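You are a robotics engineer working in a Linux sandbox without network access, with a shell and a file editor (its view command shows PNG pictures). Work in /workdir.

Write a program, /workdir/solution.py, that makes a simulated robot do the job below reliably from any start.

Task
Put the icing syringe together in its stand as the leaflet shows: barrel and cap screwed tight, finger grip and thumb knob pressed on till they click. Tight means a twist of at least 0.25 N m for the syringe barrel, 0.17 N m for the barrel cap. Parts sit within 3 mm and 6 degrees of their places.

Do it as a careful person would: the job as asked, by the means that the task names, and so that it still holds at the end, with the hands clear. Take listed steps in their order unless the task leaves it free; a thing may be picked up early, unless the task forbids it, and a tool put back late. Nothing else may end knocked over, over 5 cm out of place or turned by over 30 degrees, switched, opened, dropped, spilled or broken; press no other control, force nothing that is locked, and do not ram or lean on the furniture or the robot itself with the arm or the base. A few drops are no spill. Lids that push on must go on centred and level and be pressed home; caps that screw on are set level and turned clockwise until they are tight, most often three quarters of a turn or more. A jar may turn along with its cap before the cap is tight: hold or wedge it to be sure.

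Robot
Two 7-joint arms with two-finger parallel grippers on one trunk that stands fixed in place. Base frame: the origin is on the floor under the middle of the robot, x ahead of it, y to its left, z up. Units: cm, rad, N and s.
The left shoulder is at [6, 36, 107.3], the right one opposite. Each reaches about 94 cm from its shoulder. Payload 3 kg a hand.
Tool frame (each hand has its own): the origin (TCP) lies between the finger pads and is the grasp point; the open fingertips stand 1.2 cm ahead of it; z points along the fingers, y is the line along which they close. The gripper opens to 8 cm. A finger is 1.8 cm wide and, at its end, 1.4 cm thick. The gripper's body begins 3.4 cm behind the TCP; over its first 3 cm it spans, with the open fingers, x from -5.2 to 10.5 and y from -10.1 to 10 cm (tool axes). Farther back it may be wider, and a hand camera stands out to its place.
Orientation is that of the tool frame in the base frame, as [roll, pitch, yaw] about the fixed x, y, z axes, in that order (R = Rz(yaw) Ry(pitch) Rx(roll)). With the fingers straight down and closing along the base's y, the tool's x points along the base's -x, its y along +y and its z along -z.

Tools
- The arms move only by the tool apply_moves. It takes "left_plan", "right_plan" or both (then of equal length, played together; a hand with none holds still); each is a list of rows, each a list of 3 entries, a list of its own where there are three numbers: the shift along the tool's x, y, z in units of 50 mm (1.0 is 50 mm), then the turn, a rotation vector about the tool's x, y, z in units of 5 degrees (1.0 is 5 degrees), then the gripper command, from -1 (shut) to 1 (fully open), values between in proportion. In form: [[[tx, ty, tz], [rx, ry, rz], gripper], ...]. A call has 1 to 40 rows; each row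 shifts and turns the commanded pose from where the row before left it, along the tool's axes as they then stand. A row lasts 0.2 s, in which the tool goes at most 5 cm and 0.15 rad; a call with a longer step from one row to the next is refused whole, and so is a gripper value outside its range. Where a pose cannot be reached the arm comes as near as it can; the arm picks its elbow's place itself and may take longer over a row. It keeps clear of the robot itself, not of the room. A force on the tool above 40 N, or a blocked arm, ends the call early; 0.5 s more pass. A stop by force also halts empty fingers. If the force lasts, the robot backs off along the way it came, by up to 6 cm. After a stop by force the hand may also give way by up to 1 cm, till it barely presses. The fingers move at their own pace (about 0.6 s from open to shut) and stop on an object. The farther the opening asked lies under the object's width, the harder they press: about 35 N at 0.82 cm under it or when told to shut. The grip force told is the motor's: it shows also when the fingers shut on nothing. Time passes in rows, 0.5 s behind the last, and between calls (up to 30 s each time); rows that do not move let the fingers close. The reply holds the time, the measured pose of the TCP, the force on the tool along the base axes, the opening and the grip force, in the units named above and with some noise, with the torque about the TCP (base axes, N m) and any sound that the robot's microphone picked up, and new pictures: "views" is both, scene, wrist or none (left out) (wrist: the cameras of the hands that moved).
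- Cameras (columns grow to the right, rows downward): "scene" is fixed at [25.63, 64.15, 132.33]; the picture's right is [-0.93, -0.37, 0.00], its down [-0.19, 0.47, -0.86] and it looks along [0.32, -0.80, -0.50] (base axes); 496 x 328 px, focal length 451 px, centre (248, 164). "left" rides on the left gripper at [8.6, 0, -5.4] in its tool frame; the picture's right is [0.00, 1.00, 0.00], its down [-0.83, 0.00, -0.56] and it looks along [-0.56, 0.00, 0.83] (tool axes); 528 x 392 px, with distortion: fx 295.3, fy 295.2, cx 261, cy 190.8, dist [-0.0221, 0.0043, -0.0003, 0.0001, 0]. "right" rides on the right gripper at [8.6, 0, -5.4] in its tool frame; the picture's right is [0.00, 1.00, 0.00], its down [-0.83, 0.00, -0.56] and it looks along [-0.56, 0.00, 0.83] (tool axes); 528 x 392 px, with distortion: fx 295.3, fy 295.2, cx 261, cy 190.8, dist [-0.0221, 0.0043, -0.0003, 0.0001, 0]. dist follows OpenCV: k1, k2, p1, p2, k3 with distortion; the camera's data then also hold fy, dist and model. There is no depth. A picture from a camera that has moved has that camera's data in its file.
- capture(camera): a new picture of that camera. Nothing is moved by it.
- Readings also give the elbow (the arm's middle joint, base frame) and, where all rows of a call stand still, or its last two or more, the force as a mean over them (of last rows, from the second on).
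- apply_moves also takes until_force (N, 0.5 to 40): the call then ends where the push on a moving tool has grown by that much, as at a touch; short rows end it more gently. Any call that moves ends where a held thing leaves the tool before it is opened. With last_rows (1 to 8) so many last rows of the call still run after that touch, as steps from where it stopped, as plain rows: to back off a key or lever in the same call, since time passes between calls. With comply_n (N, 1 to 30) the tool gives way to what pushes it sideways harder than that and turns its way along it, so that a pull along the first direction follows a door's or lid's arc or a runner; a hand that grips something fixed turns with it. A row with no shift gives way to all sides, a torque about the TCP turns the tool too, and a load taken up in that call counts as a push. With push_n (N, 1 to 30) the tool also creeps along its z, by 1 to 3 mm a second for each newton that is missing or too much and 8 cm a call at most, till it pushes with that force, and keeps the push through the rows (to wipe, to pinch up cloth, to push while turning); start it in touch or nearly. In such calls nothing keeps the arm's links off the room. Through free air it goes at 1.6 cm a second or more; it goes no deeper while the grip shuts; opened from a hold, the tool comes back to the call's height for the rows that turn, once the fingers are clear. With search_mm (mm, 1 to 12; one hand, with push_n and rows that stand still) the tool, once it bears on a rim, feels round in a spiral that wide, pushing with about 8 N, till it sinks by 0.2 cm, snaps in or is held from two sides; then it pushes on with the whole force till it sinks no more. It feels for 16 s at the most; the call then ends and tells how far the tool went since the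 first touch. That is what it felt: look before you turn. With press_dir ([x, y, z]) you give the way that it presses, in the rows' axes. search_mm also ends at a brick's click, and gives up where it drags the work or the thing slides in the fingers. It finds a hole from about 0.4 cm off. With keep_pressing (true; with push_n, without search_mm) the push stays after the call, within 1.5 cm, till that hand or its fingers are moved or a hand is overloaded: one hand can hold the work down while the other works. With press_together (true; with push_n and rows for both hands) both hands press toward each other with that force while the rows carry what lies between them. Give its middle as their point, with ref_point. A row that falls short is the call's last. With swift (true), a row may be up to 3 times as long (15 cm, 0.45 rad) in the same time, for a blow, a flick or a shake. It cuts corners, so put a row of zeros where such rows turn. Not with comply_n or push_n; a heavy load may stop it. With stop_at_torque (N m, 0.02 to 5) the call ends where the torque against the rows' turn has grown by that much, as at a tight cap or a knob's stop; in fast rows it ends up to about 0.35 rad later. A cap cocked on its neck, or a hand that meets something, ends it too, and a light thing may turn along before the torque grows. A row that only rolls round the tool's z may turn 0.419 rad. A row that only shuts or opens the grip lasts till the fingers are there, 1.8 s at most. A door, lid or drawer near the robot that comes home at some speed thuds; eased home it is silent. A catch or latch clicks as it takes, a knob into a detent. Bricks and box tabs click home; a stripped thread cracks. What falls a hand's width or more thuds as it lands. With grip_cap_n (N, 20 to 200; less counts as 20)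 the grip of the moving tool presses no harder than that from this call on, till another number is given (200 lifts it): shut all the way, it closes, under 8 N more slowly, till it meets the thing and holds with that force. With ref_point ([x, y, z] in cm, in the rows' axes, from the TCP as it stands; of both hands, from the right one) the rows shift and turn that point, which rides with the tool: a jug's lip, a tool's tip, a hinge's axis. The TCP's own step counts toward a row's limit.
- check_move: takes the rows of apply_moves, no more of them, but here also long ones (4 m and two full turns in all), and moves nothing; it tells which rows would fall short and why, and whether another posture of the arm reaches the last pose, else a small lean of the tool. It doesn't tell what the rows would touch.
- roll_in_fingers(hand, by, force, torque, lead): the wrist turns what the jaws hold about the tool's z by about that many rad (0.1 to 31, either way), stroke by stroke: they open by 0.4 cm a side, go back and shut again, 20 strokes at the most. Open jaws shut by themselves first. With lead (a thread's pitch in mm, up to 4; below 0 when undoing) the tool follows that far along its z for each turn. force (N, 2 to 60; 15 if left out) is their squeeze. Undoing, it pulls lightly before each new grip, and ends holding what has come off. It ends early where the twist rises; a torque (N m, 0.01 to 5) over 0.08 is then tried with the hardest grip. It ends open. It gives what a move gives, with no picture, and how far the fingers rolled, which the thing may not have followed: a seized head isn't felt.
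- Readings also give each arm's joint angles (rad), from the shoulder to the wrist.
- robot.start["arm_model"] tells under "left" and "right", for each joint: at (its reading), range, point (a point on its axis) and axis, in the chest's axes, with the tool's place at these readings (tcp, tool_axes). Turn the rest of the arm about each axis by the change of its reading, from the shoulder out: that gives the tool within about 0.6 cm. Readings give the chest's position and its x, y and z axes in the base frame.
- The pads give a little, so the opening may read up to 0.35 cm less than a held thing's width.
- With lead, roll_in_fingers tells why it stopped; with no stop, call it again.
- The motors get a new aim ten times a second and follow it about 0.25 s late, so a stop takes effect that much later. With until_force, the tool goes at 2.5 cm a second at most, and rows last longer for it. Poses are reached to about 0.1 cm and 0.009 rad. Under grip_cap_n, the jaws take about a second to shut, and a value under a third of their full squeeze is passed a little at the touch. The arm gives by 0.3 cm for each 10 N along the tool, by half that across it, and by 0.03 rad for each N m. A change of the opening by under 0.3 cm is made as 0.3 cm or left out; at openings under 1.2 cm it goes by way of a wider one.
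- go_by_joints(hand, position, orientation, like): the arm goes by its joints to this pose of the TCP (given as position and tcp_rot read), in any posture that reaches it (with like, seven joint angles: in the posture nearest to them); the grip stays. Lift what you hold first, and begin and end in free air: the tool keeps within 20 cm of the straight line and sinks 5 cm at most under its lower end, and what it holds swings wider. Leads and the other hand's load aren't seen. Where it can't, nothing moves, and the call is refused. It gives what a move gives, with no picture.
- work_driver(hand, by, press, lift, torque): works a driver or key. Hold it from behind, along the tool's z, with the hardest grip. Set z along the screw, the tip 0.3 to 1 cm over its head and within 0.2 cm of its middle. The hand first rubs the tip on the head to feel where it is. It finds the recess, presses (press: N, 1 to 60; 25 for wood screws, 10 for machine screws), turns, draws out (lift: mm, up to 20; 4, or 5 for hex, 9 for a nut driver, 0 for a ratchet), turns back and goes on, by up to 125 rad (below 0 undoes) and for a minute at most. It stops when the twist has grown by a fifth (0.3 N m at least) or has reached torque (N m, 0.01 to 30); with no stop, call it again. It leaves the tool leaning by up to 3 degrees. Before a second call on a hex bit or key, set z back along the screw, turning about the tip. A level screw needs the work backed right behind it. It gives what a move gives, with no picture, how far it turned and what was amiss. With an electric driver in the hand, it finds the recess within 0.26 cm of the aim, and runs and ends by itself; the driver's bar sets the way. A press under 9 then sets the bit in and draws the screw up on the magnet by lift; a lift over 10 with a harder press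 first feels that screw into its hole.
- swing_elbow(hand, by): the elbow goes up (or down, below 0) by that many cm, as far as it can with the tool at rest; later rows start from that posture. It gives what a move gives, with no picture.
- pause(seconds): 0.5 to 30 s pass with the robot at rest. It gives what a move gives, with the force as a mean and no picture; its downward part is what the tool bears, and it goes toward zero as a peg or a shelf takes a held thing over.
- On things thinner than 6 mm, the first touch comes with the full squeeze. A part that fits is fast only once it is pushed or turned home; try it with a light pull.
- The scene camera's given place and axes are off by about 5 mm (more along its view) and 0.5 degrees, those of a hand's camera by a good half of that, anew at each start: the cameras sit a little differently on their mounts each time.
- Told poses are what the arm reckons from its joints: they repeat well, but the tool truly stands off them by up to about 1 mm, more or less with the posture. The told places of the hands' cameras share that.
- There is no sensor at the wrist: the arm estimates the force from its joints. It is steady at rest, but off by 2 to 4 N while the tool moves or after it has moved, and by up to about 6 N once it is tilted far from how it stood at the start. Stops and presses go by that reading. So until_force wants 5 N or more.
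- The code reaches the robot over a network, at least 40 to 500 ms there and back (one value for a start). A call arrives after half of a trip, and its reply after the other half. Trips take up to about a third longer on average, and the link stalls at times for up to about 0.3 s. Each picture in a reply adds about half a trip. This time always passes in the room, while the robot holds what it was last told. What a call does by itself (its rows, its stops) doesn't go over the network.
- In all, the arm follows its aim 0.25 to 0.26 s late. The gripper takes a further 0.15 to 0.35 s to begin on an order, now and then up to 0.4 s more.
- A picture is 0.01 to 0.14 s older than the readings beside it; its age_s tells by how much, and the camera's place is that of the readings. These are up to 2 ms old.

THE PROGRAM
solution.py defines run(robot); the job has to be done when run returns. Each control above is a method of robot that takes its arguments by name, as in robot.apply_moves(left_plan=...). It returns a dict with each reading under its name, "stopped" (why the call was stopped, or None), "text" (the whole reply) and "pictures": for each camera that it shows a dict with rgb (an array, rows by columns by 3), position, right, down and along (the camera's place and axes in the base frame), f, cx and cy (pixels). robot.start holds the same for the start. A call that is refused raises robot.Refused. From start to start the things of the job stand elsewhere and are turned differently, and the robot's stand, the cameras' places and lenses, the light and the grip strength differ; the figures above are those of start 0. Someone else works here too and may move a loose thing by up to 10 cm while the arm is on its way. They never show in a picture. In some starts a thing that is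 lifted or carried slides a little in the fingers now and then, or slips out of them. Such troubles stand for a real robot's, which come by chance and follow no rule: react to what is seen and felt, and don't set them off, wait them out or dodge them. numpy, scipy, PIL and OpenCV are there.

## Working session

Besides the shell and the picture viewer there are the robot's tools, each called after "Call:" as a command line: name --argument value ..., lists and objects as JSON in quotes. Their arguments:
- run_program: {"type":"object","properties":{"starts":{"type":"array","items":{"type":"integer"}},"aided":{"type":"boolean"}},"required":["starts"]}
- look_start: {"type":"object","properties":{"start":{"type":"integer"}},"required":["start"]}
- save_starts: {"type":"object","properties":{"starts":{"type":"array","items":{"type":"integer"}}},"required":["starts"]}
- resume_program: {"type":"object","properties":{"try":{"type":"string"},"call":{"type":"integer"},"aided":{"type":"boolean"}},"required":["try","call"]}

Start 0 reads:
time: 0.0
left_position: [40.57, 6.17, 109.55]
left_tcp_rot: [3.142, 0.0, -3.14]
left_wrist_force: [0.0, 0.0, 0.0]
left_wrist_torque: [0.0, 0.0, 0.0]
left_opening: 8.0
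left_gripper_force: 0.1
left_joint angles: [0.562, -0.295, 0.138, 2.323, 0.045, 1.112, 0.675]
left_elbow: [4.2, 35.79, 139.89]
right_position: [49.42, -29.19, 105.82]
right_tcp_rot: [-3.14, 0.0, -3.138]
right_wrist_force: [0.0, 0.0, 0.0]
right_wrist_torque: [0.0, 0.0, 0.0]
right_opening: 8.0
right_gripper_force: 0.1
right_joint angles: [0.07, -0.311, 0.082, 2.44, 0.028, 1.012, 0.131]
right_elbow: [4.09, -35.51, 139.92]
chest position: [-0.01, -0.0, 107.31]
chest axes: [[1.0, 0.0004, 0.0], [-0.0004, 1.0, 0.0], [0.0, 0.0, 1.0]]
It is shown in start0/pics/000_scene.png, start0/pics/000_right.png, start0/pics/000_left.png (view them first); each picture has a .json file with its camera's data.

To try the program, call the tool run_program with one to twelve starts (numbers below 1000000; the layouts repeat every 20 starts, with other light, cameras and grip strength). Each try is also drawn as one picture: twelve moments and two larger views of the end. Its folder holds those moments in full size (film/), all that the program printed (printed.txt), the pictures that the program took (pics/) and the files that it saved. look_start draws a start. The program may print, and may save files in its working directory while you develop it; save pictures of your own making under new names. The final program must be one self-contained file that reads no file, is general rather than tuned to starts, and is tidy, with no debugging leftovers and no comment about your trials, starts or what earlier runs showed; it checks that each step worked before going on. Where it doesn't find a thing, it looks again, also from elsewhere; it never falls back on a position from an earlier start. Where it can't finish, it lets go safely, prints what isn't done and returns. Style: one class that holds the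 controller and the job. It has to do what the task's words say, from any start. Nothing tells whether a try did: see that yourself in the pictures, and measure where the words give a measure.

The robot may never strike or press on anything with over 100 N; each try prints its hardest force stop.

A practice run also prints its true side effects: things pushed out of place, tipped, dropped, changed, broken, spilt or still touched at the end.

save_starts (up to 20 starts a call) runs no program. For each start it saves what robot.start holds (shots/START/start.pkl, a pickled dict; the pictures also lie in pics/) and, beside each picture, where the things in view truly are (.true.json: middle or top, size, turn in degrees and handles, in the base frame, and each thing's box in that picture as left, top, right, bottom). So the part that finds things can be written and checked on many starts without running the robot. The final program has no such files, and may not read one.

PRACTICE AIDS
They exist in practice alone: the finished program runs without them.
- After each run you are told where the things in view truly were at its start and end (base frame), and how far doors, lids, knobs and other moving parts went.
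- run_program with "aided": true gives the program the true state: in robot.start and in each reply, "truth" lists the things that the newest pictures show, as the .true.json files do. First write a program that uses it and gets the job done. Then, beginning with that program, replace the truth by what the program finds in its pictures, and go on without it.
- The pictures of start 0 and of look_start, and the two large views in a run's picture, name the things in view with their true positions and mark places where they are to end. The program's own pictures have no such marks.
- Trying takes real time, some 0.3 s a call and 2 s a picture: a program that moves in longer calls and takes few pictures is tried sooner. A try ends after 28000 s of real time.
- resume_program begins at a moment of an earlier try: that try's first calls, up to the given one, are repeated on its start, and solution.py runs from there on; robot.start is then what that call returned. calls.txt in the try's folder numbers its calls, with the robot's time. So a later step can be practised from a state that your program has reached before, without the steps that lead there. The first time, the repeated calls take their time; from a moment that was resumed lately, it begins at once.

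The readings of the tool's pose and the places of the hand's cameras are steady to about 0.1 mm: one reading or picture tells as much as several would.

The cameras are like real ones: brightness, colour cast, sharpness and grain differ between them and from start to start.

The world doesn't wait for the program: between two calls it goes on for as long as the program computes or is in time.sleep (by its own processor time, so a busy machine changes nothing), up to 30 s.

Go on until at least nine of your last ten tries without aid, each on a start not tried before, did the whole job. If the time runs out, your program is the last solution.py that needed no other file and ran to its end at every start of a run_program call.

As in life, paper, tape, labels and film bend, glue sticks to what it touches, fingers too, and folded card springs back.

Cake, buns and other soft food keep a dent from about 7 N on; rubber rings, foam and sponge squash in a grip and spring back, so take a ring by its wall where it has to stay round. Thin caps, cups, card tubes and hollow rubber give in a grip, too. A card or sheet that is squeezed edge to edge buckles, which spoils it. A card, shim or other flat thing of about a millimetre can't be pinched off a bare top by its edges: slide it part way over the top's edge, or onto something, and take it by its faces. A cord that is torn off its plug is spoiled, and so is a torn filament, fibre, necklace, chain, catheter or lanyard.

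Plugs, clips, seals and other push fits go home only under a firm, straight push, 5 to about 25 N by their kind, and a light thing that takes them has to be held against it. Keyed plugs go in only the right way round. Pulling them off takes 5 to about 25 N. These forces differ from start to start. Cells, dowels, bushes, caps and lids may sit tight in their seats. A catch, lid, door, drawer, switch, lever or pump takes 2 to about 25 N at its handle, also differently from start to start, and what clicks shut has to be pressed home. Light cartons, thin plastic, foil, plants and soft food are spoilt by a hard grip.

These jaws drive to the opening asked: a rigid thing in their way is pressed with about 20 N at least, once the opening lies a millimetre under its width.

```bash
cd /workdir; ls -laR . | head -50; for f in start0/pics/*.json; do echo $f; cat $f; echo; done; nproc; free -g; python3 -c "import numpy, scipy, cv2, PIL, sys; print(sys.version, numpy.__version__, scipy.__version__, cv2.__version__, PIL.__version__)"
```

```text
.:
total 16
drwxr-xr-x  4 agent agent 4096 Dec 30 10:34 .
drwxr-xr-x 22 root  root  4096 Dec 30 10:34 ..
drwxr-xr-x  2 agent agent 4096 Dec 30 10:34 pics
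drwxr-xr-x  3 agent agent 4096 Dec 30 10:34 start0

./pics:
total 8
drwxr-xr-x 2 agent agent 4096 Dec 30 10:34 .
drwxr-xr-x 4 agent agent 4096 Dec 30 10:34 ..

./start0:
total 12
drwxr-xr-x 3 agent agent 4096 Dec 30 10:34 .
drwxr-xr-x 4 agent agent 4096 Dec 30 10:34 ..
drwxr-xr-x 2 agent agent 4096 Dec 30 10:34 pics

./start0/pics:
total 908
drwxr-xr-x 2 agent agent   4096 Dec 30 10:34 .
drwxr-xr-x 3 agent agent   4096 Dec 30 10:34 ..
-rw-r--r-- 1 agent agent    272 Jan  1  1970 000_left.json
-rw-r--r-- 1 agent agent 325454 Jan  1  1970 000_left.png
-rw-r--r-- 1 agent agent    273 Jan  1  1970 000_right.json
-rw-r--r-- 1 agent agent 305914 Jan  1  1970 000_right.png
-rw-r--r-- 1 agent agent    196 Jan  1  1970 000_scene.json
-rw-r--r-- 1 agent agent 272216 Jan  1  1970 000_scene.png
start0/pics/000_left.json
{"position": [31.96, 6.16, 115.0], "right": [-0.0005, 1.0, -0.0006], "down": [0.8268, 0.0008, 0.5624], "along": [0.5625, -0.0001, -0.8268], "f": 295.3, "cx": 261.0, "cy": 190.8, "fy": 295.2, "dist": [-0.0221, 0.0043, -0.0003, 0.0001, 0], "model": "radial", "age_s": 0.046}
start0/pics/000_right.json
{"position": [40.86, -29.26, 111.25], "right": [-0.0022, 1.0, -0.0024], "down": [0.8265, 0.0031, 0.563], "along": [0.563, -0.0007, -0.8265], "f": 295.3, "cx": 261.0, "cy": 190.8, "fy": 295.2, "dist": [-0.0221, 0.0043, -0.0003, 0.0001, 0], "model": "radial", "age_s": 0.033}
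start0/pics/000_scene.json
{"position": [25.63, 64.15, 132.33], "right": [-0.9281, -0.3723, 0.0], "down": [-0.1877, 0.468, -0.8636], "along": [0.3215, -0.8015, -0.5042], "f": 450.6, "cx": 248.0, "cy": 164.0, "age_s": 0.042}
2
               total        used        free      shared  buff/cache   available
Mem:               3           0           3           0           0           3
Swap:              0           0           0
3.13.15 (main, Aug  5 2026, 12:25:43) [GCC 15.3.0] 2.3.5 1.16.1 4.12.0 12.3.0
```

View /workdir/start0/pics/000_scene.png

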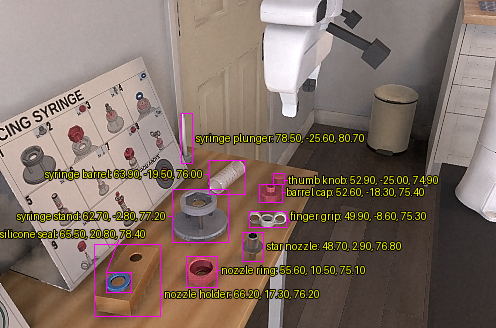

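View /workdir/start0/pics/000_right.png

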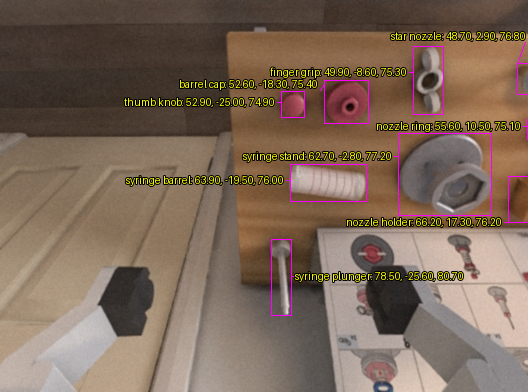

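View /workdir/start0/pics/000_left.png

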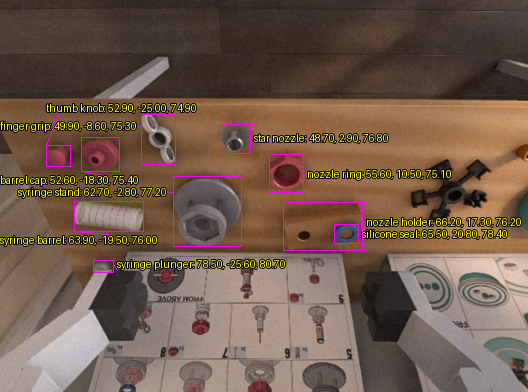

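Call:
save_starts --starts '[0,1,2,3,4,5,6,7,8,9,10,11,12,13,14,15,16,17,18,19]'

```text
shots/0: start.pkl, pics/000_scene.true.json, pics/000_right.true.json, pics/000_left.true.json
shots/1: start.pkl, pics/000_scene.true.json, pics/000_right.true.json, pics/000_left.true.json
shots/2: start.pkl, pics/000_scene.true.json, pics/000_right.true.json, pics/000_left.true.json
shots/3: start.pkl, pics/000_scene.true.json, pics/000_right.true.json, pics/000_left.true.json
shots/4: start.pkl, pics/000_scene.true.json, pics/000_right.true.json, pics/000_left.true.json
shots/5: start.pkl, pics/000_scene.true.json, pics/000_right.true.json, pics/000_left.true.json
shots/6: start.pkl, pics/000_scene.true.json, pics/000_right.true.json, pics/000_left.true.json
shots/7: start.pkl, pics/000_scene.true.json, pics/000_right.true.json, pics/000_left.true.json
shots/8: start.pkl, pics/000_scene.true.json, pics/000_right.true.json, pics/000_left.true.json
shots/9: start.pkl, pics/000_scene.true.json, pics/000_right.true.json, pics/000_left.true.json
shots/10: start.pkl, pics/000_scene.true.json, pics/000_right.true.json, pics/000_left.true.json
shots/11: start.pkl, pics/000_scene.true.json, pics/000_right.true.json, pics/000_left.true.json
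shots/12: start.pkl, pics/000_scene.true.json, pics/000_right.true.json, pics/000_left.true.json
shots/13: start.pkl, pics/000_scene.true.json, pics/000_right.true.json, pics/000_left.true.json
shots/14: start.pkl, pics/000_scene.true.json, pics/000_right.true.json, pics/000_left.true.json
shots/15: start.pkl, pics/000_scene.true.json, pics/000_right.true.json, pics/000_left.true.json
shots/16: start.pkl, pics/000_scene.true.json, pics/000_right.true.json, pics/000_left.true.json
shots/17: start.pkl, pics/000_scene.true.json, pics/000_right.true.json, pics/000_left.true.json
shots/18: start.pkl, pics/000_scene.true.json, pics/000_right.true.json, pics/000_left.true.json
shots/19: start.pkl, pics/000_scene.true.json, pics/000_right.true.json, pics/000_left.true.json
```

```bash
cd /workdir; ls -la shots/0 shots/0/pics; cat shots/0/pics/000_scene.true.json; echo; cat shots/0/pics/000_left.true.json; echo; python3 -c "
import pickle
d=pickle.load(open('shots/0/start.pkl','rb'))
for k,v in d.items():
    if k=='pictures':
        for c,p in v.items(): print(c,{a:(b.shape if hasattr(b,'shape') and b.size>10 else b) for a,b in p.items()})
    else: print(k,':',repr(v))
"
```

```text
shots/0:
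total 1708
drwxr-xr-x  3 agent agent    4096 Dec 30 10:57 .
drwxr-xr-x 22 agent agent    4096 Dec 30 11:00 ..
drwxr-xr-x  2 agent agent    4096 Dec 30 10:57 pics
-rw-r--r--  1 agent agent 1734790 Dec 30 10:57 start.pkl

shots/0/pics:
total 912
drwxr-xr-x 2 agent agent   4096 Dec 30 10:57 .
drwxr-xr-x 3 agent agent   4096 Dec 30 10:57 ..
-rw-r--r-- 1 agent agent    272 Jan  1  1970 000_left.json
-rw-r--r-- 1 agent agent 326519 Jan  1  1970 000_left.png
-rw-r--r-- 1 agent agent   1661 Jan  1  1970 000_left.true.json
-rw-r--r-- 1 agent agent    273 Jan  1  1970 000_right.json
-rw-r--r-- 1 agent agent 305720 Jan  1  1970 000_right.png
-rw-r--r-- 1 agent agent   1632 Jan  1  1970 000_right.true.json
-rw-r--r-- 1 agent agent    196 Jan  1  1970 000_scene.json
-rw-r--r-- 1 agent agent 264717 Jan  1  1970 000_scene.png
-rw-r--r-- 1 agent agent   1665 Jan  1  1970 000_scene.true.json
{"time_s": 0.0, "things": [{"name": "syringe stand", "centre": [62.7, -2.8, 77.2], "size": [11.6, 11.6, 6.5], "yaw": -88.0, "tilt": 0, "foot_top_z": [74.0, 80.5], "box": [172, 189, 228, 242]}, {"name": "nozzle ring", "centre": [55.6, 10.5, 75.1], "size": [5.0, 5.8, 2.1], "yaw": 36.0, "tilt": 0, "foot_top_z": [74.0, 76.1], "box": [186, 256, 217, 287]}, {"name": "star nozzle", "centre": [48.7, 2.9, 76.8], "size": [3.9, 3.9, 5.7], "yaw": 87.0, "tilt": 0, "foot_top_z": [74.0, 79.7], "box": [242, 232, 263, 261]}, {"name": "silicone seal", "centre": [65.5, 20.8, 78.4], "size": [4.0, 4.0, 0.6], "yaw": -79.0, "tilt": 0, "foot_top_z": [78.1, 78.7], "box": [106, 272, 131, 292]}, {"name": "syringe plunger", "centre": [78.5, -25.6, 80.7], "size": [3.3, 3.3, 13.5], "yaw": -179.0, "tilt": 0, "foot_top_z": [74.0, 87.5], "box": [181, 113, 192, 163]}, {"name": "syringe barrel", "centre": [63.9, -19.5, 76.0], "size":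 [4.0, 4.0, 10.0], "yaw": 81.0, "tilt": 90, "foot_top_z": [74.0, 78.0], "box": [209, 160, 245, 194]}, {"name": "barrel cap", "centre": [52.6, -18.3, 75.4], "size": [5.0, 5.0, 2.8], "yaw": 94.0, "tilt": 0, "foot_top_z": [74.0, 76.8], "box": [259, 184, 282, 202]}, {"name": "finger grip", "centre": [49.9, -8.6, 75.3], "size": [7.9, 3.0, 2.7], "yaw": -160.0, "tilt": 0, "foot_top_z": [74.0, 76.7], "box": [249, 211, 286, 227]}, {"name": "thumb knob", "centre": [52.9, -25.0, 74.9], "size": [2.8, 2.8, 1.8], "yaw": -157.0, "tilt": 0, "foot_top_z": [74.0, 75.8], "box": [273, 173, 284, 184]}, {"name": "nozzle holder", "centre": [66.2, 17.3, 76.2], "size": [13.0, 6.0, 4.4], "yaw": -79.0, "tilt": 0, "foot_top_z": [74.0, 78.4], "box": [94, 244, 160, 316]}]}
{"time_s": 0.0, "things": [{"name": "syringe stand", "centre": [62.7, -2.8, 77.2], "size": [11.6, 11.6, 6.5], "yaw": -88.0, "tilt": 0, "foot_top_z": [74.0, 80.5], "box": [173, 176, 241, 246]}, {"name": "nozzle ring", "centre": [55.6, 10.5, 75.1], "size": [5.0, 5.8, 2.1], "yaw": 36.0, "tilt": 0, "foot_top_z": [74.0, 76.1], "box": [269, 154, 303, 192]}, {"name": "star nozzle", "centre": [48.7, 2.9, 76.8], "size": [3.9, 3.9, 5.7], "yaw": 87.0, "tilt": 0, "foot_top_z": [74.0, 79.7], "box": [221, 124, 250, 153]}, {"name": "silicone seal", "centre": [65.5, 20.8, 78.4], "size": [4.0, 4.0, 0.6], "yaw": -79.0, "tilt": 0, "foot_top_z": [78.1, 78.7], "box": [334, 224, 358, 243]}, {"name": "syringe plunger", "centre": [78.5, -25.6, 80.7], "size": [3.3, 3.3, 13.5], "yaw": -179.0, "tilt": 0, "foot_top_z": [74.0, 87.5], "box": [93, 260, 113, 272]}, {"name": "syringe barrel", "centre": [63.9, -19.5, 76.0], "size": [4.0, 4.0, 10.0], "yaw": 81.0, "tilt": 90, "foot_top_z": [74.0, 78.0], "box": [74, 201, 143, 231]}, {"name": "barrel cap", "centre": [52.6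, -18.3, 75.4], "size": [5.0, 5.0, 2.8], "yaw": 94.0, "tilt": 0, "foot_top_z": [74.0, 76.8], "box": [81, 137, 119, 171]}, {"name": "finger grip", "centre": [49.9, -8.6, 75.3], "size": [7.9, 3.0, 2.7], "yaw": -160.0, "tilt": 0, "foot_top_z": [74.0, 76.7], "box": [141, 114, 175, 164]}, {"name": "thumb knob", "centre": [52.9, -25.0, 74.9], "size": [2.8, 2.8, 1.8], "yaw": -157.0, "tilt": 0, "foot_top_z": [74.0, 75.8], "box": [46, 145, 70, 166]}, {"name": "nozzle holder", "centre": [66.2, 17.3, 76.2], "size": [13.0, 6.0, 4.4], "yaw": -79.0, "tilt": 0, "foot_top_z": [74.0, 78.4], "box": [283, 202, 362, 250]}]}
stopped : None
text : 'time: 0.0\nleft_position: [40.57, 6.17, 109.55]\nleft_tcp_rot: [3.142, 0.0, -3.14]\nleft_wrist_force: [0.0, 0.0, 0.0]\nleft_wrist_torque: [0.0, 0.0, 0.0]\nleft_opening: 8.0\nleft_gripper_force: 0.1\nleft_joint angles: [0.562, -0.295, 0.138, 2.323, 0.045, 1.112, 0.675]\nleft_elbow: [4.2, 35.79, 139.89]\nright_position: [49.42, -29.19, 105.82]\nright_tcp_rot: [-3.14, 0.0, -3.138]\nright_wrist_force: [0.0, 0.0, 0.0]\nright_wrist_torque: [0.0, 0.0, 0.0]\nright_opening: 8.0\nright_gripper_force: 0.1\nright_joint angles: [0.07, -0.311, 0.082, 2.44, 0.028, 1.012, 0.131]\nright_elbow: [4.09, -35.51, 139.92]\nchest position: [-0.01, -0.0, 107.31]\nchest axes: [[1.0, 0.0004, 0.0], [-0.0004, 1.0, 0.0], [0.0, 0.0, 1.0]]'
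time : 0.0
left_position : [40.57, 6.17, 109.55]
left_tcp_rot : [3.142, 0.0, -3.14]
left_wrist_force : [0.0, 0.0, 0.0]
left_wrist_torque : [0.0, 0.0, 0.0]
left_opening : 8.0
left_gripper_force : 0.1
left_joint angles : [0.562, -0.295, 0.138, 2.323, 0.045, 1.112, 0.675]
left_elbow : [4.2, 35.79, 139.89]
right_position : [49.42, -29.19, 105.82]
right_tcp_rot : [-3.14, 0.0, -3.138]
right_wrist_force : [0.0, 0.0, 0.0]
right_wrist_torque : [0.0, 0.0, 0.0]
right_opening : 8.0
right_gripper_force : 0.1
right_joint angles : [0.07, -0.311, 0.082, 2.44, 0.028, 1.012, 0.131]
right_elbow : [4.09, -35.51, 139.92]
chest position : [-0.01, -0.0, 107.31]
chest axes : [[1.0, 0.0004, 0.0], [-0.0004, 1.0, 0.0], [0.0, 0.0, 1.0]]
scene {'position': array([ 25.63,  64.15, 132.33]), 'right': array([-0.9281, -0.3723,  0.    ]), 'down': array([-0.1877,  0.468 , -0.8636]), 'along': array([ 0.3215, -0.8015, -0.5042]), 'f': 450.6, 'cx': 248.0, 'cy': 164.0, 'age_s': 0.042, 'rgb': (328, 496, 3)}
right {'position': array([ 40.86, -29.26, 111.25]), 'right': array([-0.0022,  1.    , -0.0024]), 'down': array([0.8265, 0.0031, 0.563 ]), 'along': array([ 5.630e-01, -7.000e-04, -8.265e-01]), 'f': 295.3, 'cx': 261.0, 'cy': 190.8, 'fy': 295.2, 'dist': array([-0.0221,  0.0043, -0.0003,  0.0001,  0.    ]), 'model': 'radial', 'age_s': 0.033, 'rgb': (392, 528, 3)}
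left {'position': array([ 31.96,   6.16, 115.  ]), 'right': array([-5.e-04,  1.e+00, -6.e-04]), 'down': array([8.268e-01, 8.000e-04, 5.624e-01]), 'along': array([ 5.625e-01, -1.000e-04, -8.268e-01]), 'f': 295.3, 'cx': 261.0, 'cy': 190.8, 'fy': 295.2, 'dist': array([-0.0221,  0.0043, -0.0003,  0.0001,  0.    ]), 'model': 'radial', 'age_s': 0.046, 'rgb': (392, 528, 3)}
arm_model : {'left': {'at': [0.56252, -0.29514, 0.13858, 2.32268, 0.0452, 1.11212, 0.67562], 'range': [[-2.86234, 2.86234], [-1.72788, 1.72788], [-2.86234, 2.86234], [0.10472, 3.03687], [-2.86234, 2.86234], [-0.57596, 3.12414], [-3.64774, 2.07694]], 'point': [[6.0, 36.0, 0.0], [6.0, 36.0, 0.0], [-1.78, 40.9, 30.23], [4.23, 35.77, 32.61], [33.72, 11.68, 22.98], [33.72, 11.68, 22.98], [40.58, 6.18, 12.28]], 'axis': [[0.0, 0.0, -1.0], [0.5333, 0.8459, 0.0], [0.2461, -0.1551, -0.9568], [0.64, 0.7674, 0.0402], [-0.6997, 0.5604, 0.4431], [0.6249, 0.7807, -0.0004], [0.0006, 0.0001, 1.0]], 'slides': [False, False, False, False, False, False, False], 'tcp': [40.58, 6.18, 2.28], 'tool_axes': [[-1.0, -0.0006, 0.0006], [-0.0006, 1.0, -0.0001], [-0.0006, -0.0001, -1.0]]}, 'right': {'at': [0.07051, -0.31119, 0.08186, 2.44049, 0.0274, 1.01194, 0.13142], 'range': [[-2.86234, 2.86234], [-1.72788, 1.72788], [-2.86234, 2.86234], [0.10472, 3.03687], [-2.86234, 2.86234], [-0.57596, 3.12414], [-3.64774, 2.07694]], 'point': [[6.0, -36.0, 0.0], [6.0, -36.0, 0.0], [-3.65, -36.68, 30.08], [4.11, -35.46, 32.6], [40.68, -30.33, 19.22], [40.68, -30.33, 19.22], [49.4, -29.18, 8.51]], 'axis': [[0.0, 0.0, 1.0], [-0.0704, 0.9975, 0.0], [-0.3055, -0.0216, 0.952], [-0.1477, 0.9887, -0.025], [0.8402, 0.1121, -0.5306], [-0.1333, 0.9911, -0.0018], [-0.0001, -0.0018, -1.0]], 'slides': [False, False, False, False, False, False, False], 'tcp': [49.4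, -29.2, -1.49], 'tool_axes': [[-1.0, -0.0024, 0.0001], [-0.0024, 1.0, -0.0018], [-0.0001, -0.0018, -1.0]]}}
```

```bash
cd /workdir; mkdir -p tools view; cat > tools/truth.py <<'E'
import json,glob
def truth(s):
    T={}
    for c in ('scene','left','right'):
        for t in json.load(open(f'/workdir/shots/{s}/pics/000_{c}.true.json'))['things']:
            T.setdefault(t['name'],dict(t,cams=[]))['cams'].append(c[0])
    return T
E
python3 - <<'E'
import sys,pickle; sys.path.insert(0,'tools')
from truth import truth
for s in range(20):
    d=pickle.load(open(f'shots/{s}/start.pkl','rb'))
    print('---',s,d['left_position'],d['left_tcp_rot'],d['right_position'],d['right_tcp_rot'],d['chest position'],d['pictures']['scene']['position'],d['pictures']['scene']['rgb'].shape,d['pictures']['left']['rgb'].shape, d['pictures']['left']['f'])
    for n,t in truth(s).items():
        print('   %-16s'%n,t['centre'],t['size'],t['yaw'],t['tilt'],t['foot_top_z'],''.join(t['cams']), {k:v for k,v in t.items() if k not in('name','centre','size','yaw','tilt','foot_top_z','box','cams')} or '')
E
```

```text
--- 0 [40.57, 6.17, 109.55] [3.142, 0.0, -3.14] [49.42, -29.19, 105.82] [-3.14, 0.0, -3.138] [-0.01, -0.0, 107.31] [ 25.63  64.15 132.33] (328, 496, 3) (392, 528, 3) 295.3
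   syringe stand    [62.7, -2.8, 77.2] [11.6, 11.6, 6.5] -88.0 0 [74.0, 80.5] slr 
   nozzle ring      [55.6, 10.5, 75.1] [5.0, 5.8, 2.1] 36.0 0 [74.0, 76.1] slr 
   star nozzle      [48.7, 2.9, 76.8] [3.9, 3.9, 5.7] 87.0 0 [74.0, 79.7] slr 
   silicone seal    [65.5, 20.8, 78.4] [4.0, 4.0, 0.6] -79.0 0 [78.1, 78.7] slr 
   syringe plunger  [78.5, -25.6, 80.7] [3.3, 3.3, 13.5] -179.0 0 [74.0, 87.5] slr 
   syringe barrel   [63.9, -19.5, 76.0] [4.0, 4.0, 10.0] 81.0 90 [74.0, 78.0] slr 
   barrel cap       [52.6, -18.3, 75.4] [5.0, 5.0, 2.8] 94.0 0 [74.0, 76.8] slr 
   finger grip      [49.9, -8.6, 75.3] [7.9, 3.0, 2.7] -160.0 0 [74.0, 76.7] slr 
   thumb knob       [52.9, -25.0, 74.9] [2.8, 2.8, 1.8] -157.0 0 [74.0, 75.8] slr 
   nozzle holder    [66.2, 17.3, 76.2] [13.0, 6.0, 4.4] -79.0 0 [74.0, 78.4] slr 
--- 1 [62.68, 22.21, 99.45] [3.141, 0.0, 3.14] [62.59, -28.87, 105.83] [-3.142, 0.0, 3.142] [-0.02, -0.01, 107.33] [  5.44  56.8  135.17] (328, 496, 3) (392, 528, 3) 295.3
   syringe stand    [53.3, -1.4, 77.2] [11.6, 11.6, 6.5] -93.0 0 [74.0, 80.5] slr 
   nozzle ring      [41.0, 12.5, 75.1] [5.0, 5.8, 2.1] -93.0 0 [74.0, 76.1] slr 
   star nozzle      [43.3, 22.9, 76.8] [3.9, 3.9, 5.7] -137.0 0 [74.0, 79.7] slr 
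   silicone seal    [54.9, 18.8, 78.4] [4.0, 4.0, 0.6] -90.0 0 [78.1, 78.7] slr 
   syringe plunger  [60.0, -28.7, 80.7] [3.3, 3.3, 13.5] 160.0 0 [74.0, 87.5] slr 
   syringe barrel   [48.9, -21.3, 76.0] [4.0, 4.0, 10.0] 50.0 90 [74.0, 78.0] slr 
   barrel cap       [41.7, 0.5, 75.4] [5.0, 5.0, 2.8] 58.0 0 [74.0, 76.8] slr 
   finger grip      [40.0, -8.5, 75.3] [7.9, 3.0, 2.7] 86.0 0 [74.0, 76.7] slr 
   thumb knob       [63.3, -18.6, 74.9] [2.8, 2.8, 1.8] -132.0 0 [74.0, 75.8] slr 
   syringe leaflet  [69.2, 6.6, 88.3] [42.0, 14.5, 28.7] -91.0 0 [74.0, 102.7] slr 
   nozzle holder    [54.9, 15.2, 76.2] [13.0, 6.0, 4.4] -90.0 0 [74.0, 78.4] slr 
   roller cage      [49.5, 38.4, 74.9] [12.3, 12.9, 1.8] -72.0 0 [74.0, 75.8] slr 
   turntable leaflet [71.9, 52.5, 88.3] [42.0, 14.5, 28.7] -90.0 0 [74.0, 102.7] slr 
--- 2 [54.86, 33.84, 105.49] [3.141, 0.0, 3.142] [40.68, -5.49, 106.61] [3.14, -0.002, 3.136] [-0.01, -0.01, 107.29] [ 11.47  15.81 169.25] (328, 496, 3) (392, 528, 3) 295.3
   syringe stand    [55.1, 11.6, 77.2] [11.6, 11.6, 6.5] -91.0 0 [74.0, 80.5] slr 
   nozzle ring      [47.5, -0.6, 75.1] [5.0, 5.8, 2.1] -7.0 0 [74.0, 76.1] slr 
   star nozzle      [58.1, 24.8, 75.7] [3.9, 3.9, 5.7] -52.0 63 [72.6, 78.7] slr 
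   silicone seal    [53.6, 32.4, 78.4] [4.0, 4.0, 0.6] -96.0 0 [78.1, 78.7] slr 
   syringe plunger  [45.5, 22.7, 80.7] [3.3, 3.3, 13.5] 66.0 0 [74.0, 87.5] slr 
   syringe barrel   [56.7, -8.9, 76.0] [4.0, 4.0, 10.0] -76.0 90 [74.0, 78.0] slr 
   barrel cap       [36.1, -2.0, 75.4] [5.0, 5.0, 2.8] -42.0 0 [74.0, 76.8] slr 
   finger grip      [41.2, 31.6, 75.3] [7.9, 3.0, 2.7] -13.0 0 [74.0, 76.7] slr 
   thumb knob       [48.2, -8.0, 74.9] [2.8, 2.8, 1.8] -6.0 0 [74.0, 75.8] slr 
   nozzle holder    [53.2, 28.8, 76.2] [13.0, 6.0, 4.4] -96.0 0 [74.0, 78.4] slr 
   roller cage      [49.5, 53.4, 74.9] [12.3, 12.9, 1.8] -72.0 0 [74.0, 75.8] slr 
   syringe leaflet  [71.5, 6.9, 88.3] [42.0, 14.5, 28.7] -90.0 0 [74.0, 102.7] slr 
   turntable leaflet [71.9, 67.5, 88.3] [42.0, 14.5, 28.7] -90.0 0 [74.0, 102.7] slr 
   bronze bush      [42.0, 62.5, 74.9] [2.2, 2.2, 1.9] -90.0 0 [74.0, 75.9] slr 
--- 3 [65.98, 18.8, 103.84] [-3.141, 0.0, 3.141] [53.08, -32.75, 104.95] [-3.141, 0.001, -3.142] [0.0, 0.0, 107.3] [  7.3  -12.12 172.74] (328, 496, 3) (392, 528, 3) 295.3
   syringe stand    [42.0, 1.7, 77.2] [11.6, 11.6, 6.5] -109.0 0 [74.0, 80.5] slr 
   nozzle ring      [44.4, 17.0, 75.1] [5.0, 5.8, 2.1] 134.0 0 [74.0, 76.1] slr 
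   star nozzle      [57.7, 2.7, 76.8] [3.9, 3.9, 5.7] 15.0 0 [74.0, 79.7] slr 
   silicone seal    [54.6, 21.5, 78.4] [4.0, 4.0, 0.6] -81.0 0 [78.1, 78.7] slr 
   syringe plunger  [37.9, -19.1, 80.7] [3.3, 3.3, 13.5] 122.0 0 [74.0, 87.5] slr 
   syringe barrel   [52.8, -16.7, 76.0] [4.0, 4.0, 10.0] 114.0 90 [74.0, 78.0] slr 
   barrel cap       [44.6, -12.4, 75.4] [5.0, 5.0, 2.8] -81.0 0 [74.0, 76.8] slr 
   finger grip      [46.8, -28.4, 75.3] [7.9, 3.0, 2.7] 143.0 0 [74.0, 76.7] slr 
   thumb knob       [67.1, -29.2, 74.9] [2.8, 2.8, 1.8] 139.0 0 [74.0, 75.8] slr 
   syringe leaflet  [70.0, -2.8, 88.3] [42.0, 14.5, 28.7] -88.0 0 [74.0, 102.7] slr 
   nozzle holder    [55.2, 17.9, 76.2] [13.0, 6.0, 4.4] -81.0 0 [74.0, 78.4] slr 
   roller cage      [49.5, 38.4, 74.9] [12.3, 12.9, 1.8] -72.0 0 [74.0, 75.8] slr 
   turntable leaflet [71.9, 52.5, 88.3] [42.0, 14.5, 28.7] -90.0 0 [74.0, 102.7] slr 
--- 4 [60.41, 17.93, 108.16] [-3.141, 0.0, 3.142] [48.34, -24.44, 105.74] [-3.141, 0.0, -3.141] [0.02, -0.02, 107.3] [ 28.83  64.37 137.59] (328, 496, 3) (392, 528, 3) 295.3
   syringe stand    [61.6, 9.2, 77.2] [11.6, 11.6, 6.5] -90.0 0 [74.0, 80.5] slr 
   nozzle ring      [52.2, 21.2, 75.1] [5.0, 5.8, 2.1] -169.0 0 [74.0, 76.1] slr 
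   star nozzle      [55.3, -6.4, 76.8] [3.9, 3.9, 5.7] -63.0 0 [74.0, 79.7] slr 
   silicone seal    [65.6, 28.6, 78.4] [4.0, 4.0, 0.6] -89.0 0 [78.1, 78.7] slr 
   syringe plunger  [64.5, -17.8, 80.7] [3.3, 3.3, 13.5] 51.0 0 [74.0, 87.5] slr 
   syringe barrel   [64.5, -4.4, 76.0] [4.0, 4.0, 10.0] 75.0 90 [74.0, 78.0] slr 
   barrel cap       [51.6, 6.3, 75.4] [5.0, 5.0, 2.8] -90.0 0 [74.0, 76.8] slr 
   finger grip      [52.6, -17.6, 75.3] [7.9, 3.0, 2.7] -159.0 0 [74.0, 76.7] slr 
   thumb knob       [49.1, -8.6, 74.9] [2.8, 2.8, 1.8] -93.0 0 [74.0, 75.8] slr 
   syringe leaflet  [80.0, 7.5, 88.3] [42.0, 14.5, 28.7] -91.0 0 [74.0, 102.7] slr 
   nozzle holder    [65.6, 25.0, 76.2] [13.0, 6.0, 4.4] -89.0 0 [74.0, 78.4] slr 
--- 5 [63.52, 14.29, 102.0] [3.141, 0.0, 3.142] [45.82, -30.65, 108.65] [3.141, 0.0, -3.14] [-0.01, 0.0, 107.29] [ 29.74  -8.09 165.01] (328, 496, 3) (392, 528, 3) 295.3
   syringe stand    [64.0, -8.0, 77.2] [11.6, 11.6, 6.5] -90.0 0 [74.0, 80.5] slr 
   nozzle ring      [50.8, 2.2, 75.1] [5.0, 5.8, 2.1] -178.0 0 [74.0, 76.1] slr 
   star nozzle      [57.8, 2.5, 75.7] [3.9, 3.9, 5.7] 31.0 63 [72.1, 79.2] slr 
   silicone seal    [65.5, 11.2, 78.4] [4.0, 4.0, 0.6] -102.0 0 [78.1, 78.7] slr 
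   syringe plunger  [67.8, -25.0, 80.7] [3.3, 3.3, 13.5] -106.0 0 [74.0, 87.5] slr 
   syringe barrel   [59.3, -33.0, 76.0] [4.0, 4.0, 10.0] 45.0 90 [74.0, 78.0] slr 
   barrel cap       [70.7, -17.9, 75.4] [5.0, 5.0, 2.8] -92.0 0 [74.0, 76.8] slr 
   finger grip      [54.0, 12.1, 75.3] [7.9, 3.0, 2.7] 10.0 0 [74.0, 76.7] slr 
   thumb knob       [50.9, -29.5, 74.9] [2.8, 2.8, 1.8] -63.0 0 [74.0, 75.8] slr 
   nozzle holder    [64.8, 7.7, 76.2] [13.0, 6.0, 4.4] -102.0 0 [74.0, 78.4] slr 
   syringe leaflet  [81.9, -8.0, 88.3] [42.0, 14.5, 28.7] -90.0 0 [74.0, 102.7] slr 
   roller cage      [59.5, 33.4, 74.9] [12.3, 12.9, 1.8] -72.0 0 [74.0, 75.8] slr 
   turntable leaflet [81.8, 47.5, 88.3] [42.0, 14.5, 28.7] -90.0 0 [74.0, 102.7] slr 
--- 6 [59.57, 10.43, 107.77] [3.141, 0.0, 3.141] [52.93, -39.71, 104.0] [3.142, 0.0, -3.142] [-0.01, 0.0, 107.3] [ 22.1   60.39 139.45] (328, 496, 3) (392, 528, 3) 295.3
   syringe stand    [52.4, -4.1, 77.2] [11.6, 11.6, 6.5] -87.0 0 [74.0, 80.5] slr 
   nozzle ring      [39.2, 2.2, 75.1] [5.0, 5.8, 2.1] -164.0 0 [74.0, 76.1] slr 
   star nozzle      [44.0, 26.4, 76.8] [3.9, 3.9, 5.7] 112.0 0 [74.0, 79.7] slr 
   silicone seal    [54.5, 17.1, 78.4] [4.0, 4.0, 0.6] -90.0 0 [78.1, 78.7] slr 
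   syringe plunger  [42.0, -28.5, 80.7] [3.3, 3.3, 13.5] 122.0 0 [74.0, 87.5] slr 
   syringe barrel   [51.0, -20.5, 76.0] [4.0, 4.0, 10.0] 127.0 90 [74.0, 78.0] slr 
   barrel cap       [39.5, -9.0, 75.4] [5.0, 5.0, 2.8] -133.0 0 [74.0, 76.8] slr 
   finger grip      [42.3, 14.4, 75.3] [7.9, 3.0, 2.7] 36.0 0 [74.0, 76.7] slr 
   thumb knob       [68.1, -24.4, 74.9] [2.8, 2.8, 1.8] 171.0 0 [74.0, 75.8] slr 
   syringe leaflet  [69.9, 7.3, 88.3] [42.0, 14.5, 28.7] -84.0 0 [74.0, 102.7] slr 
   nozzle holder    [54.5, 13.5, 76.2] [13.0, 6.0, 4.4] -90.0 0 [74.0, 78.4] slr 
   roller cage      [49.5, 38.4, 74.9] [12.3, 12.9, 1.8] -72.0 0 [74.0, 75.8] slr 
--- 7 [50.09, 30.33, 105.38] [3.14, 0.004, 3.141] [53.79, -15.96, 101.18] [3.141, 0.0, -3.14] [-0.0, -0.02, 107.29] [  3.84 102.11 154.59] (328, 496, 3) (392, 528, 3) 295.3
   syringe stand    [50.0, 6.9, 77.2] [11.6, 11.6, 6.5] -91.0 0 [74.0, 80.5] slr 
   nozzle ring      [39.4, 18.3, 75.1] [5.0, 5.8, 2.1] 147.0 0 [74.0, 76.1] slr 
   star nozzle      [54.4, 15.6, 75.7] [3.9, 3.9, 5.7] 115.0 63 [72.3, 79.0] slr 
   silicone seal    [52.1, 29.3, 78.4] [4.0, 4.0, 0.6] -97.0 0 [78.1, 78.7] slr 
   syringe plunger  [37.4, 7.5, 80.7] [3.3, 3.3, 13.5] -101.0 0 [74.0, 87.5] slr 
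   syringe barrel   [38.8, -14.0, 76.0] [4.0, 4.0, 10.0] 26.0 90 [74.0, 78.0] slr 
   barrel cap       [37.6, -2.5, 75.4] [5.0, 5.0, 2.8] -50.0 0 [74.0, 76.8] slr 
   finger grip      [39.3, 31.0, 75.3] [7.9, 3.0, 2.7] -31.0 0 [74.0, 76.7] slr 
   thumb knob       [53.5, -17.3, 74.9] [2.8, 2.8, 1.8] 30.0 0 [74.0, 75.8] slr 
   syringe leaflet  [65.7, 5.6, 88.3] [42.0, 14.5, 28.7] -91.0 0 [74.0, 102.7] slr 
   nozzle holder    [51.7, 25.7, 76.2] [13.0, 6.0, 4.4] -97.0 0 [74.0, 78.4] slr 
   roller cage      [44.5, 48.4, 74.9] [12.3, 12.9, 1.8] -72.0 0 [74.0, 75.8] slr 
   turntable leaflet [66.8, 62.5, 88.3] [42.0, 14.5, 28.7] -90.0 0 [74.0, 102.7] slr 
--- 8 [64.06, 11.22, 104.51] [3.141, 0.0, 3.142] [45.54, -27.22, 99.66] [-3.14, 0.0, -3.14] [-0.0, -0.01, 107.28] [  9.85  -0.49 169.2 ] (328, 496, 3) (392, 528, 3) 295.3
   syringe stand    [49.1, -7.8, 77.2] [11.6, 11.6, 6.5] 146.0 0 [74.0, 80.5] slr 
   nozzle ring      [41.9, 14.2, 75.1] [5.0, 5.8, 2.1] 39.0 0 [74.0, 76.1] slr 
   star nozzle      [54.8, 25.1, 76.8] [3.9, 3.9, 5.7] 141.0 0 [74.0, 79.7] slr 
   silicone seal    [52.6, 12.4, 78.4] [4.0, 4.0, 0.6] -81.0 0 [78.1, 78.7] slr 
   syringe plunger  [35.8, -22.3, 80.7] [3.3, 3.3, 13.5] -4.0 0 [74.0, 87.5] slr 
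   syringe barrel   [51.6, -22.7, 76.0] [4.0, 4.0, 10.0] 66.0 90 [74.0, 78.0] slr 
   barrel cap       [34.8, -14.9, 75.4] [5.0, 5.0, 2.8] -13.0 0 [74.0, 76.8] slr 
   finger grip      [36.3, -0.8, 75.3] [7.9, 3.0, 2.7] -75.0 0 [74.0, 76.7] slr 
   thumb knob       [41.9, -27.3, 74.9] [2.8, 2.8, 1.8] -121.0 0 [74.0, 75.8] slr 
   syringe leaflet  [67.3, -3.9, 88.3] [42.0, 14.5, 28.7] -90.0 0 [74.0, 102.7] slr 
   nozzle holder    [53.2, 8.8, 76.2] [13.0, 6.0, 4.4] -81.0 0 [74.0, 78.4] slr 
   roller cage      [44.5, 38.4, 74.9] [12.3, 12.9, 1.8] -72.0 0 [74.0, 75.8] slr 
--- 9 [52.34, 18.12, 109.18] [-3.141, 0.0, 3.141] [54.23, -25.88, 103.25] [-3.142, 0.002, -3.14] [0.0, -0.01, 107.31] [ 14.45 -10.51 171.14] (328, 496, 3) (392, 528, 3) 295.3
   syringe stand    [56.6, -1.1, 77.2] [11.6, 11.6, 6.5] -86.0 0 [74.0, 80.5] slr 
   nozzle ring      [41.8, 11.7, 75.1] [5.0, 5.8, 2.1] 126.0 0 [74.0, 76.1] slr 
   star nozzle      [70.7, 22.8, 76.8] [3.9, 3.9, 5.7] 171.0 0 [74.0, 79.7] slr 
   silicone seal    [52.7, 21.6, 78.4] [4.0, 4.0, 0.6] -86.0 0 [78.1, 78.7] slr 
   syringe plunger  [39.2, -26.8, 80.7] [3.3, 3.3, 13.5] -50.0 0 [74.0, 87.5] slr 
   syringe barrel   [44.7, -0.8, 76.0] [4.0, 4.0, 10.0] 112.0 90 [74.0, 78.0] slr 
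   barrel cap       [58.6, -12.6, 75.4] [5.0, 5.0, 2.8] -157.0 0 [74.0, 76.8] slr 
   finger grip      [47.0, -20.3, 75.3] [7.9, 3.0, 2.7] -14.0 0 [74.0, 76.7] slr 
   thumb knob       [47.2, -9.8, 74.9] [2.8, 2.8, 1.8] -176.0 0 [74.0, 75.8] slr 
   nozzle holder    [53.0, 18.0, 76.2] [13.0, 6.0, 4.4] -86.0 0 [74.0, 78.4] slr 
   syringe leaflet  [71.9, -3.0, 88.3] [42.0, 14.5, 28.7] -90.0 0 [74.0, 102.7] slr 
   roller cage      [49.5, 38.4, 74.9] [12.3, 12.9, 1.8] -72.0 0 [74.0, 75.8] slr 
--- 10 [58.8, 23.96, 99.05] [-3.141, 0.0, -3.14] [65.32, -24.32, 109.4] [-3.141, 0.0, -3.142] [0.0, 0.02, 107.31] [ 16.61 -75.88 175.56] (328, 496, 3) (392, 528, 3) 295.3
   syringe stand    [59.7, 2.3, 77.2] [11.6, 11.6, 6.5] -88.0 0 [74.0, 80.5] slr 
   nozzle ring      [48.1, -5.3, 75.1] [5.0, 5.8, 2.1] -53.0 0 [74.0, 76.1] slr 
   star nozzle      [65.9, -10.1, 76.8] [3.9, 3.9, 5.7] -86.0 0 [74.0, 79.7] slr 
   silicone seal    [58.8, 27.1, 78.4] [4.0, 4.0, 0.6] -87.0 0 [78.1, 78.7] slr 
   syringe plunger  [56.4, -10.3, 80.7] [3.3, 3.3, 13.5] 36.0 0 [74.0, 87.5] slr 
   syringe barrel   [59.8, -22.0, 76.0] [4.0, 4.0, 10.0] -100.0 90 [74.0, 78.0] slr 
   barrel cap       [45.5, 5.1, 75.4] [5.0, 5.0, 2.8] 165.0 0 [74.0, 76.8] slr 
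   finger grip      [49.9, 27.8, 75.3] [7.9, 3.0, 2.7] -112.0 0 [74.0, 76.7] slr 
   thumb knob       [48.6, 13.2, 74.9] [2.8, 2.8, 1.8] 132.0 0 [74.0, 75.8] slr 
   nozzle holder    [59.0, 23.5, 76.2] [13.0, 6.0, 4.4] -87.0 0 [74.0, 78.4] slr Traceback (most recent call last):
  File "<stdin>", line 7, in <module>
KeyError: 'size'
```

```bash
cd /workdir; python3 - <<'E'
from PIL import Image
for k in range(0,20,4):
    W=Image.new('RGB',(1650,4*420))
    for i in range(4):
        x=0
        for c in ('scene','left','right'):
            im=Image.open(f'shots/{k+i}/pics/000_{c}.png'); W.paste(im,(x,i*420)); x+=im.width
    W.save(f'view/starts{k}.png')
im=Image.open('shots/0/pics/000_scene.png').crop((0,40,300,328)).resize((1500,1440),Image.LANCZOS); im.save('view/s0.png')
E
```

```text
(no output)
```

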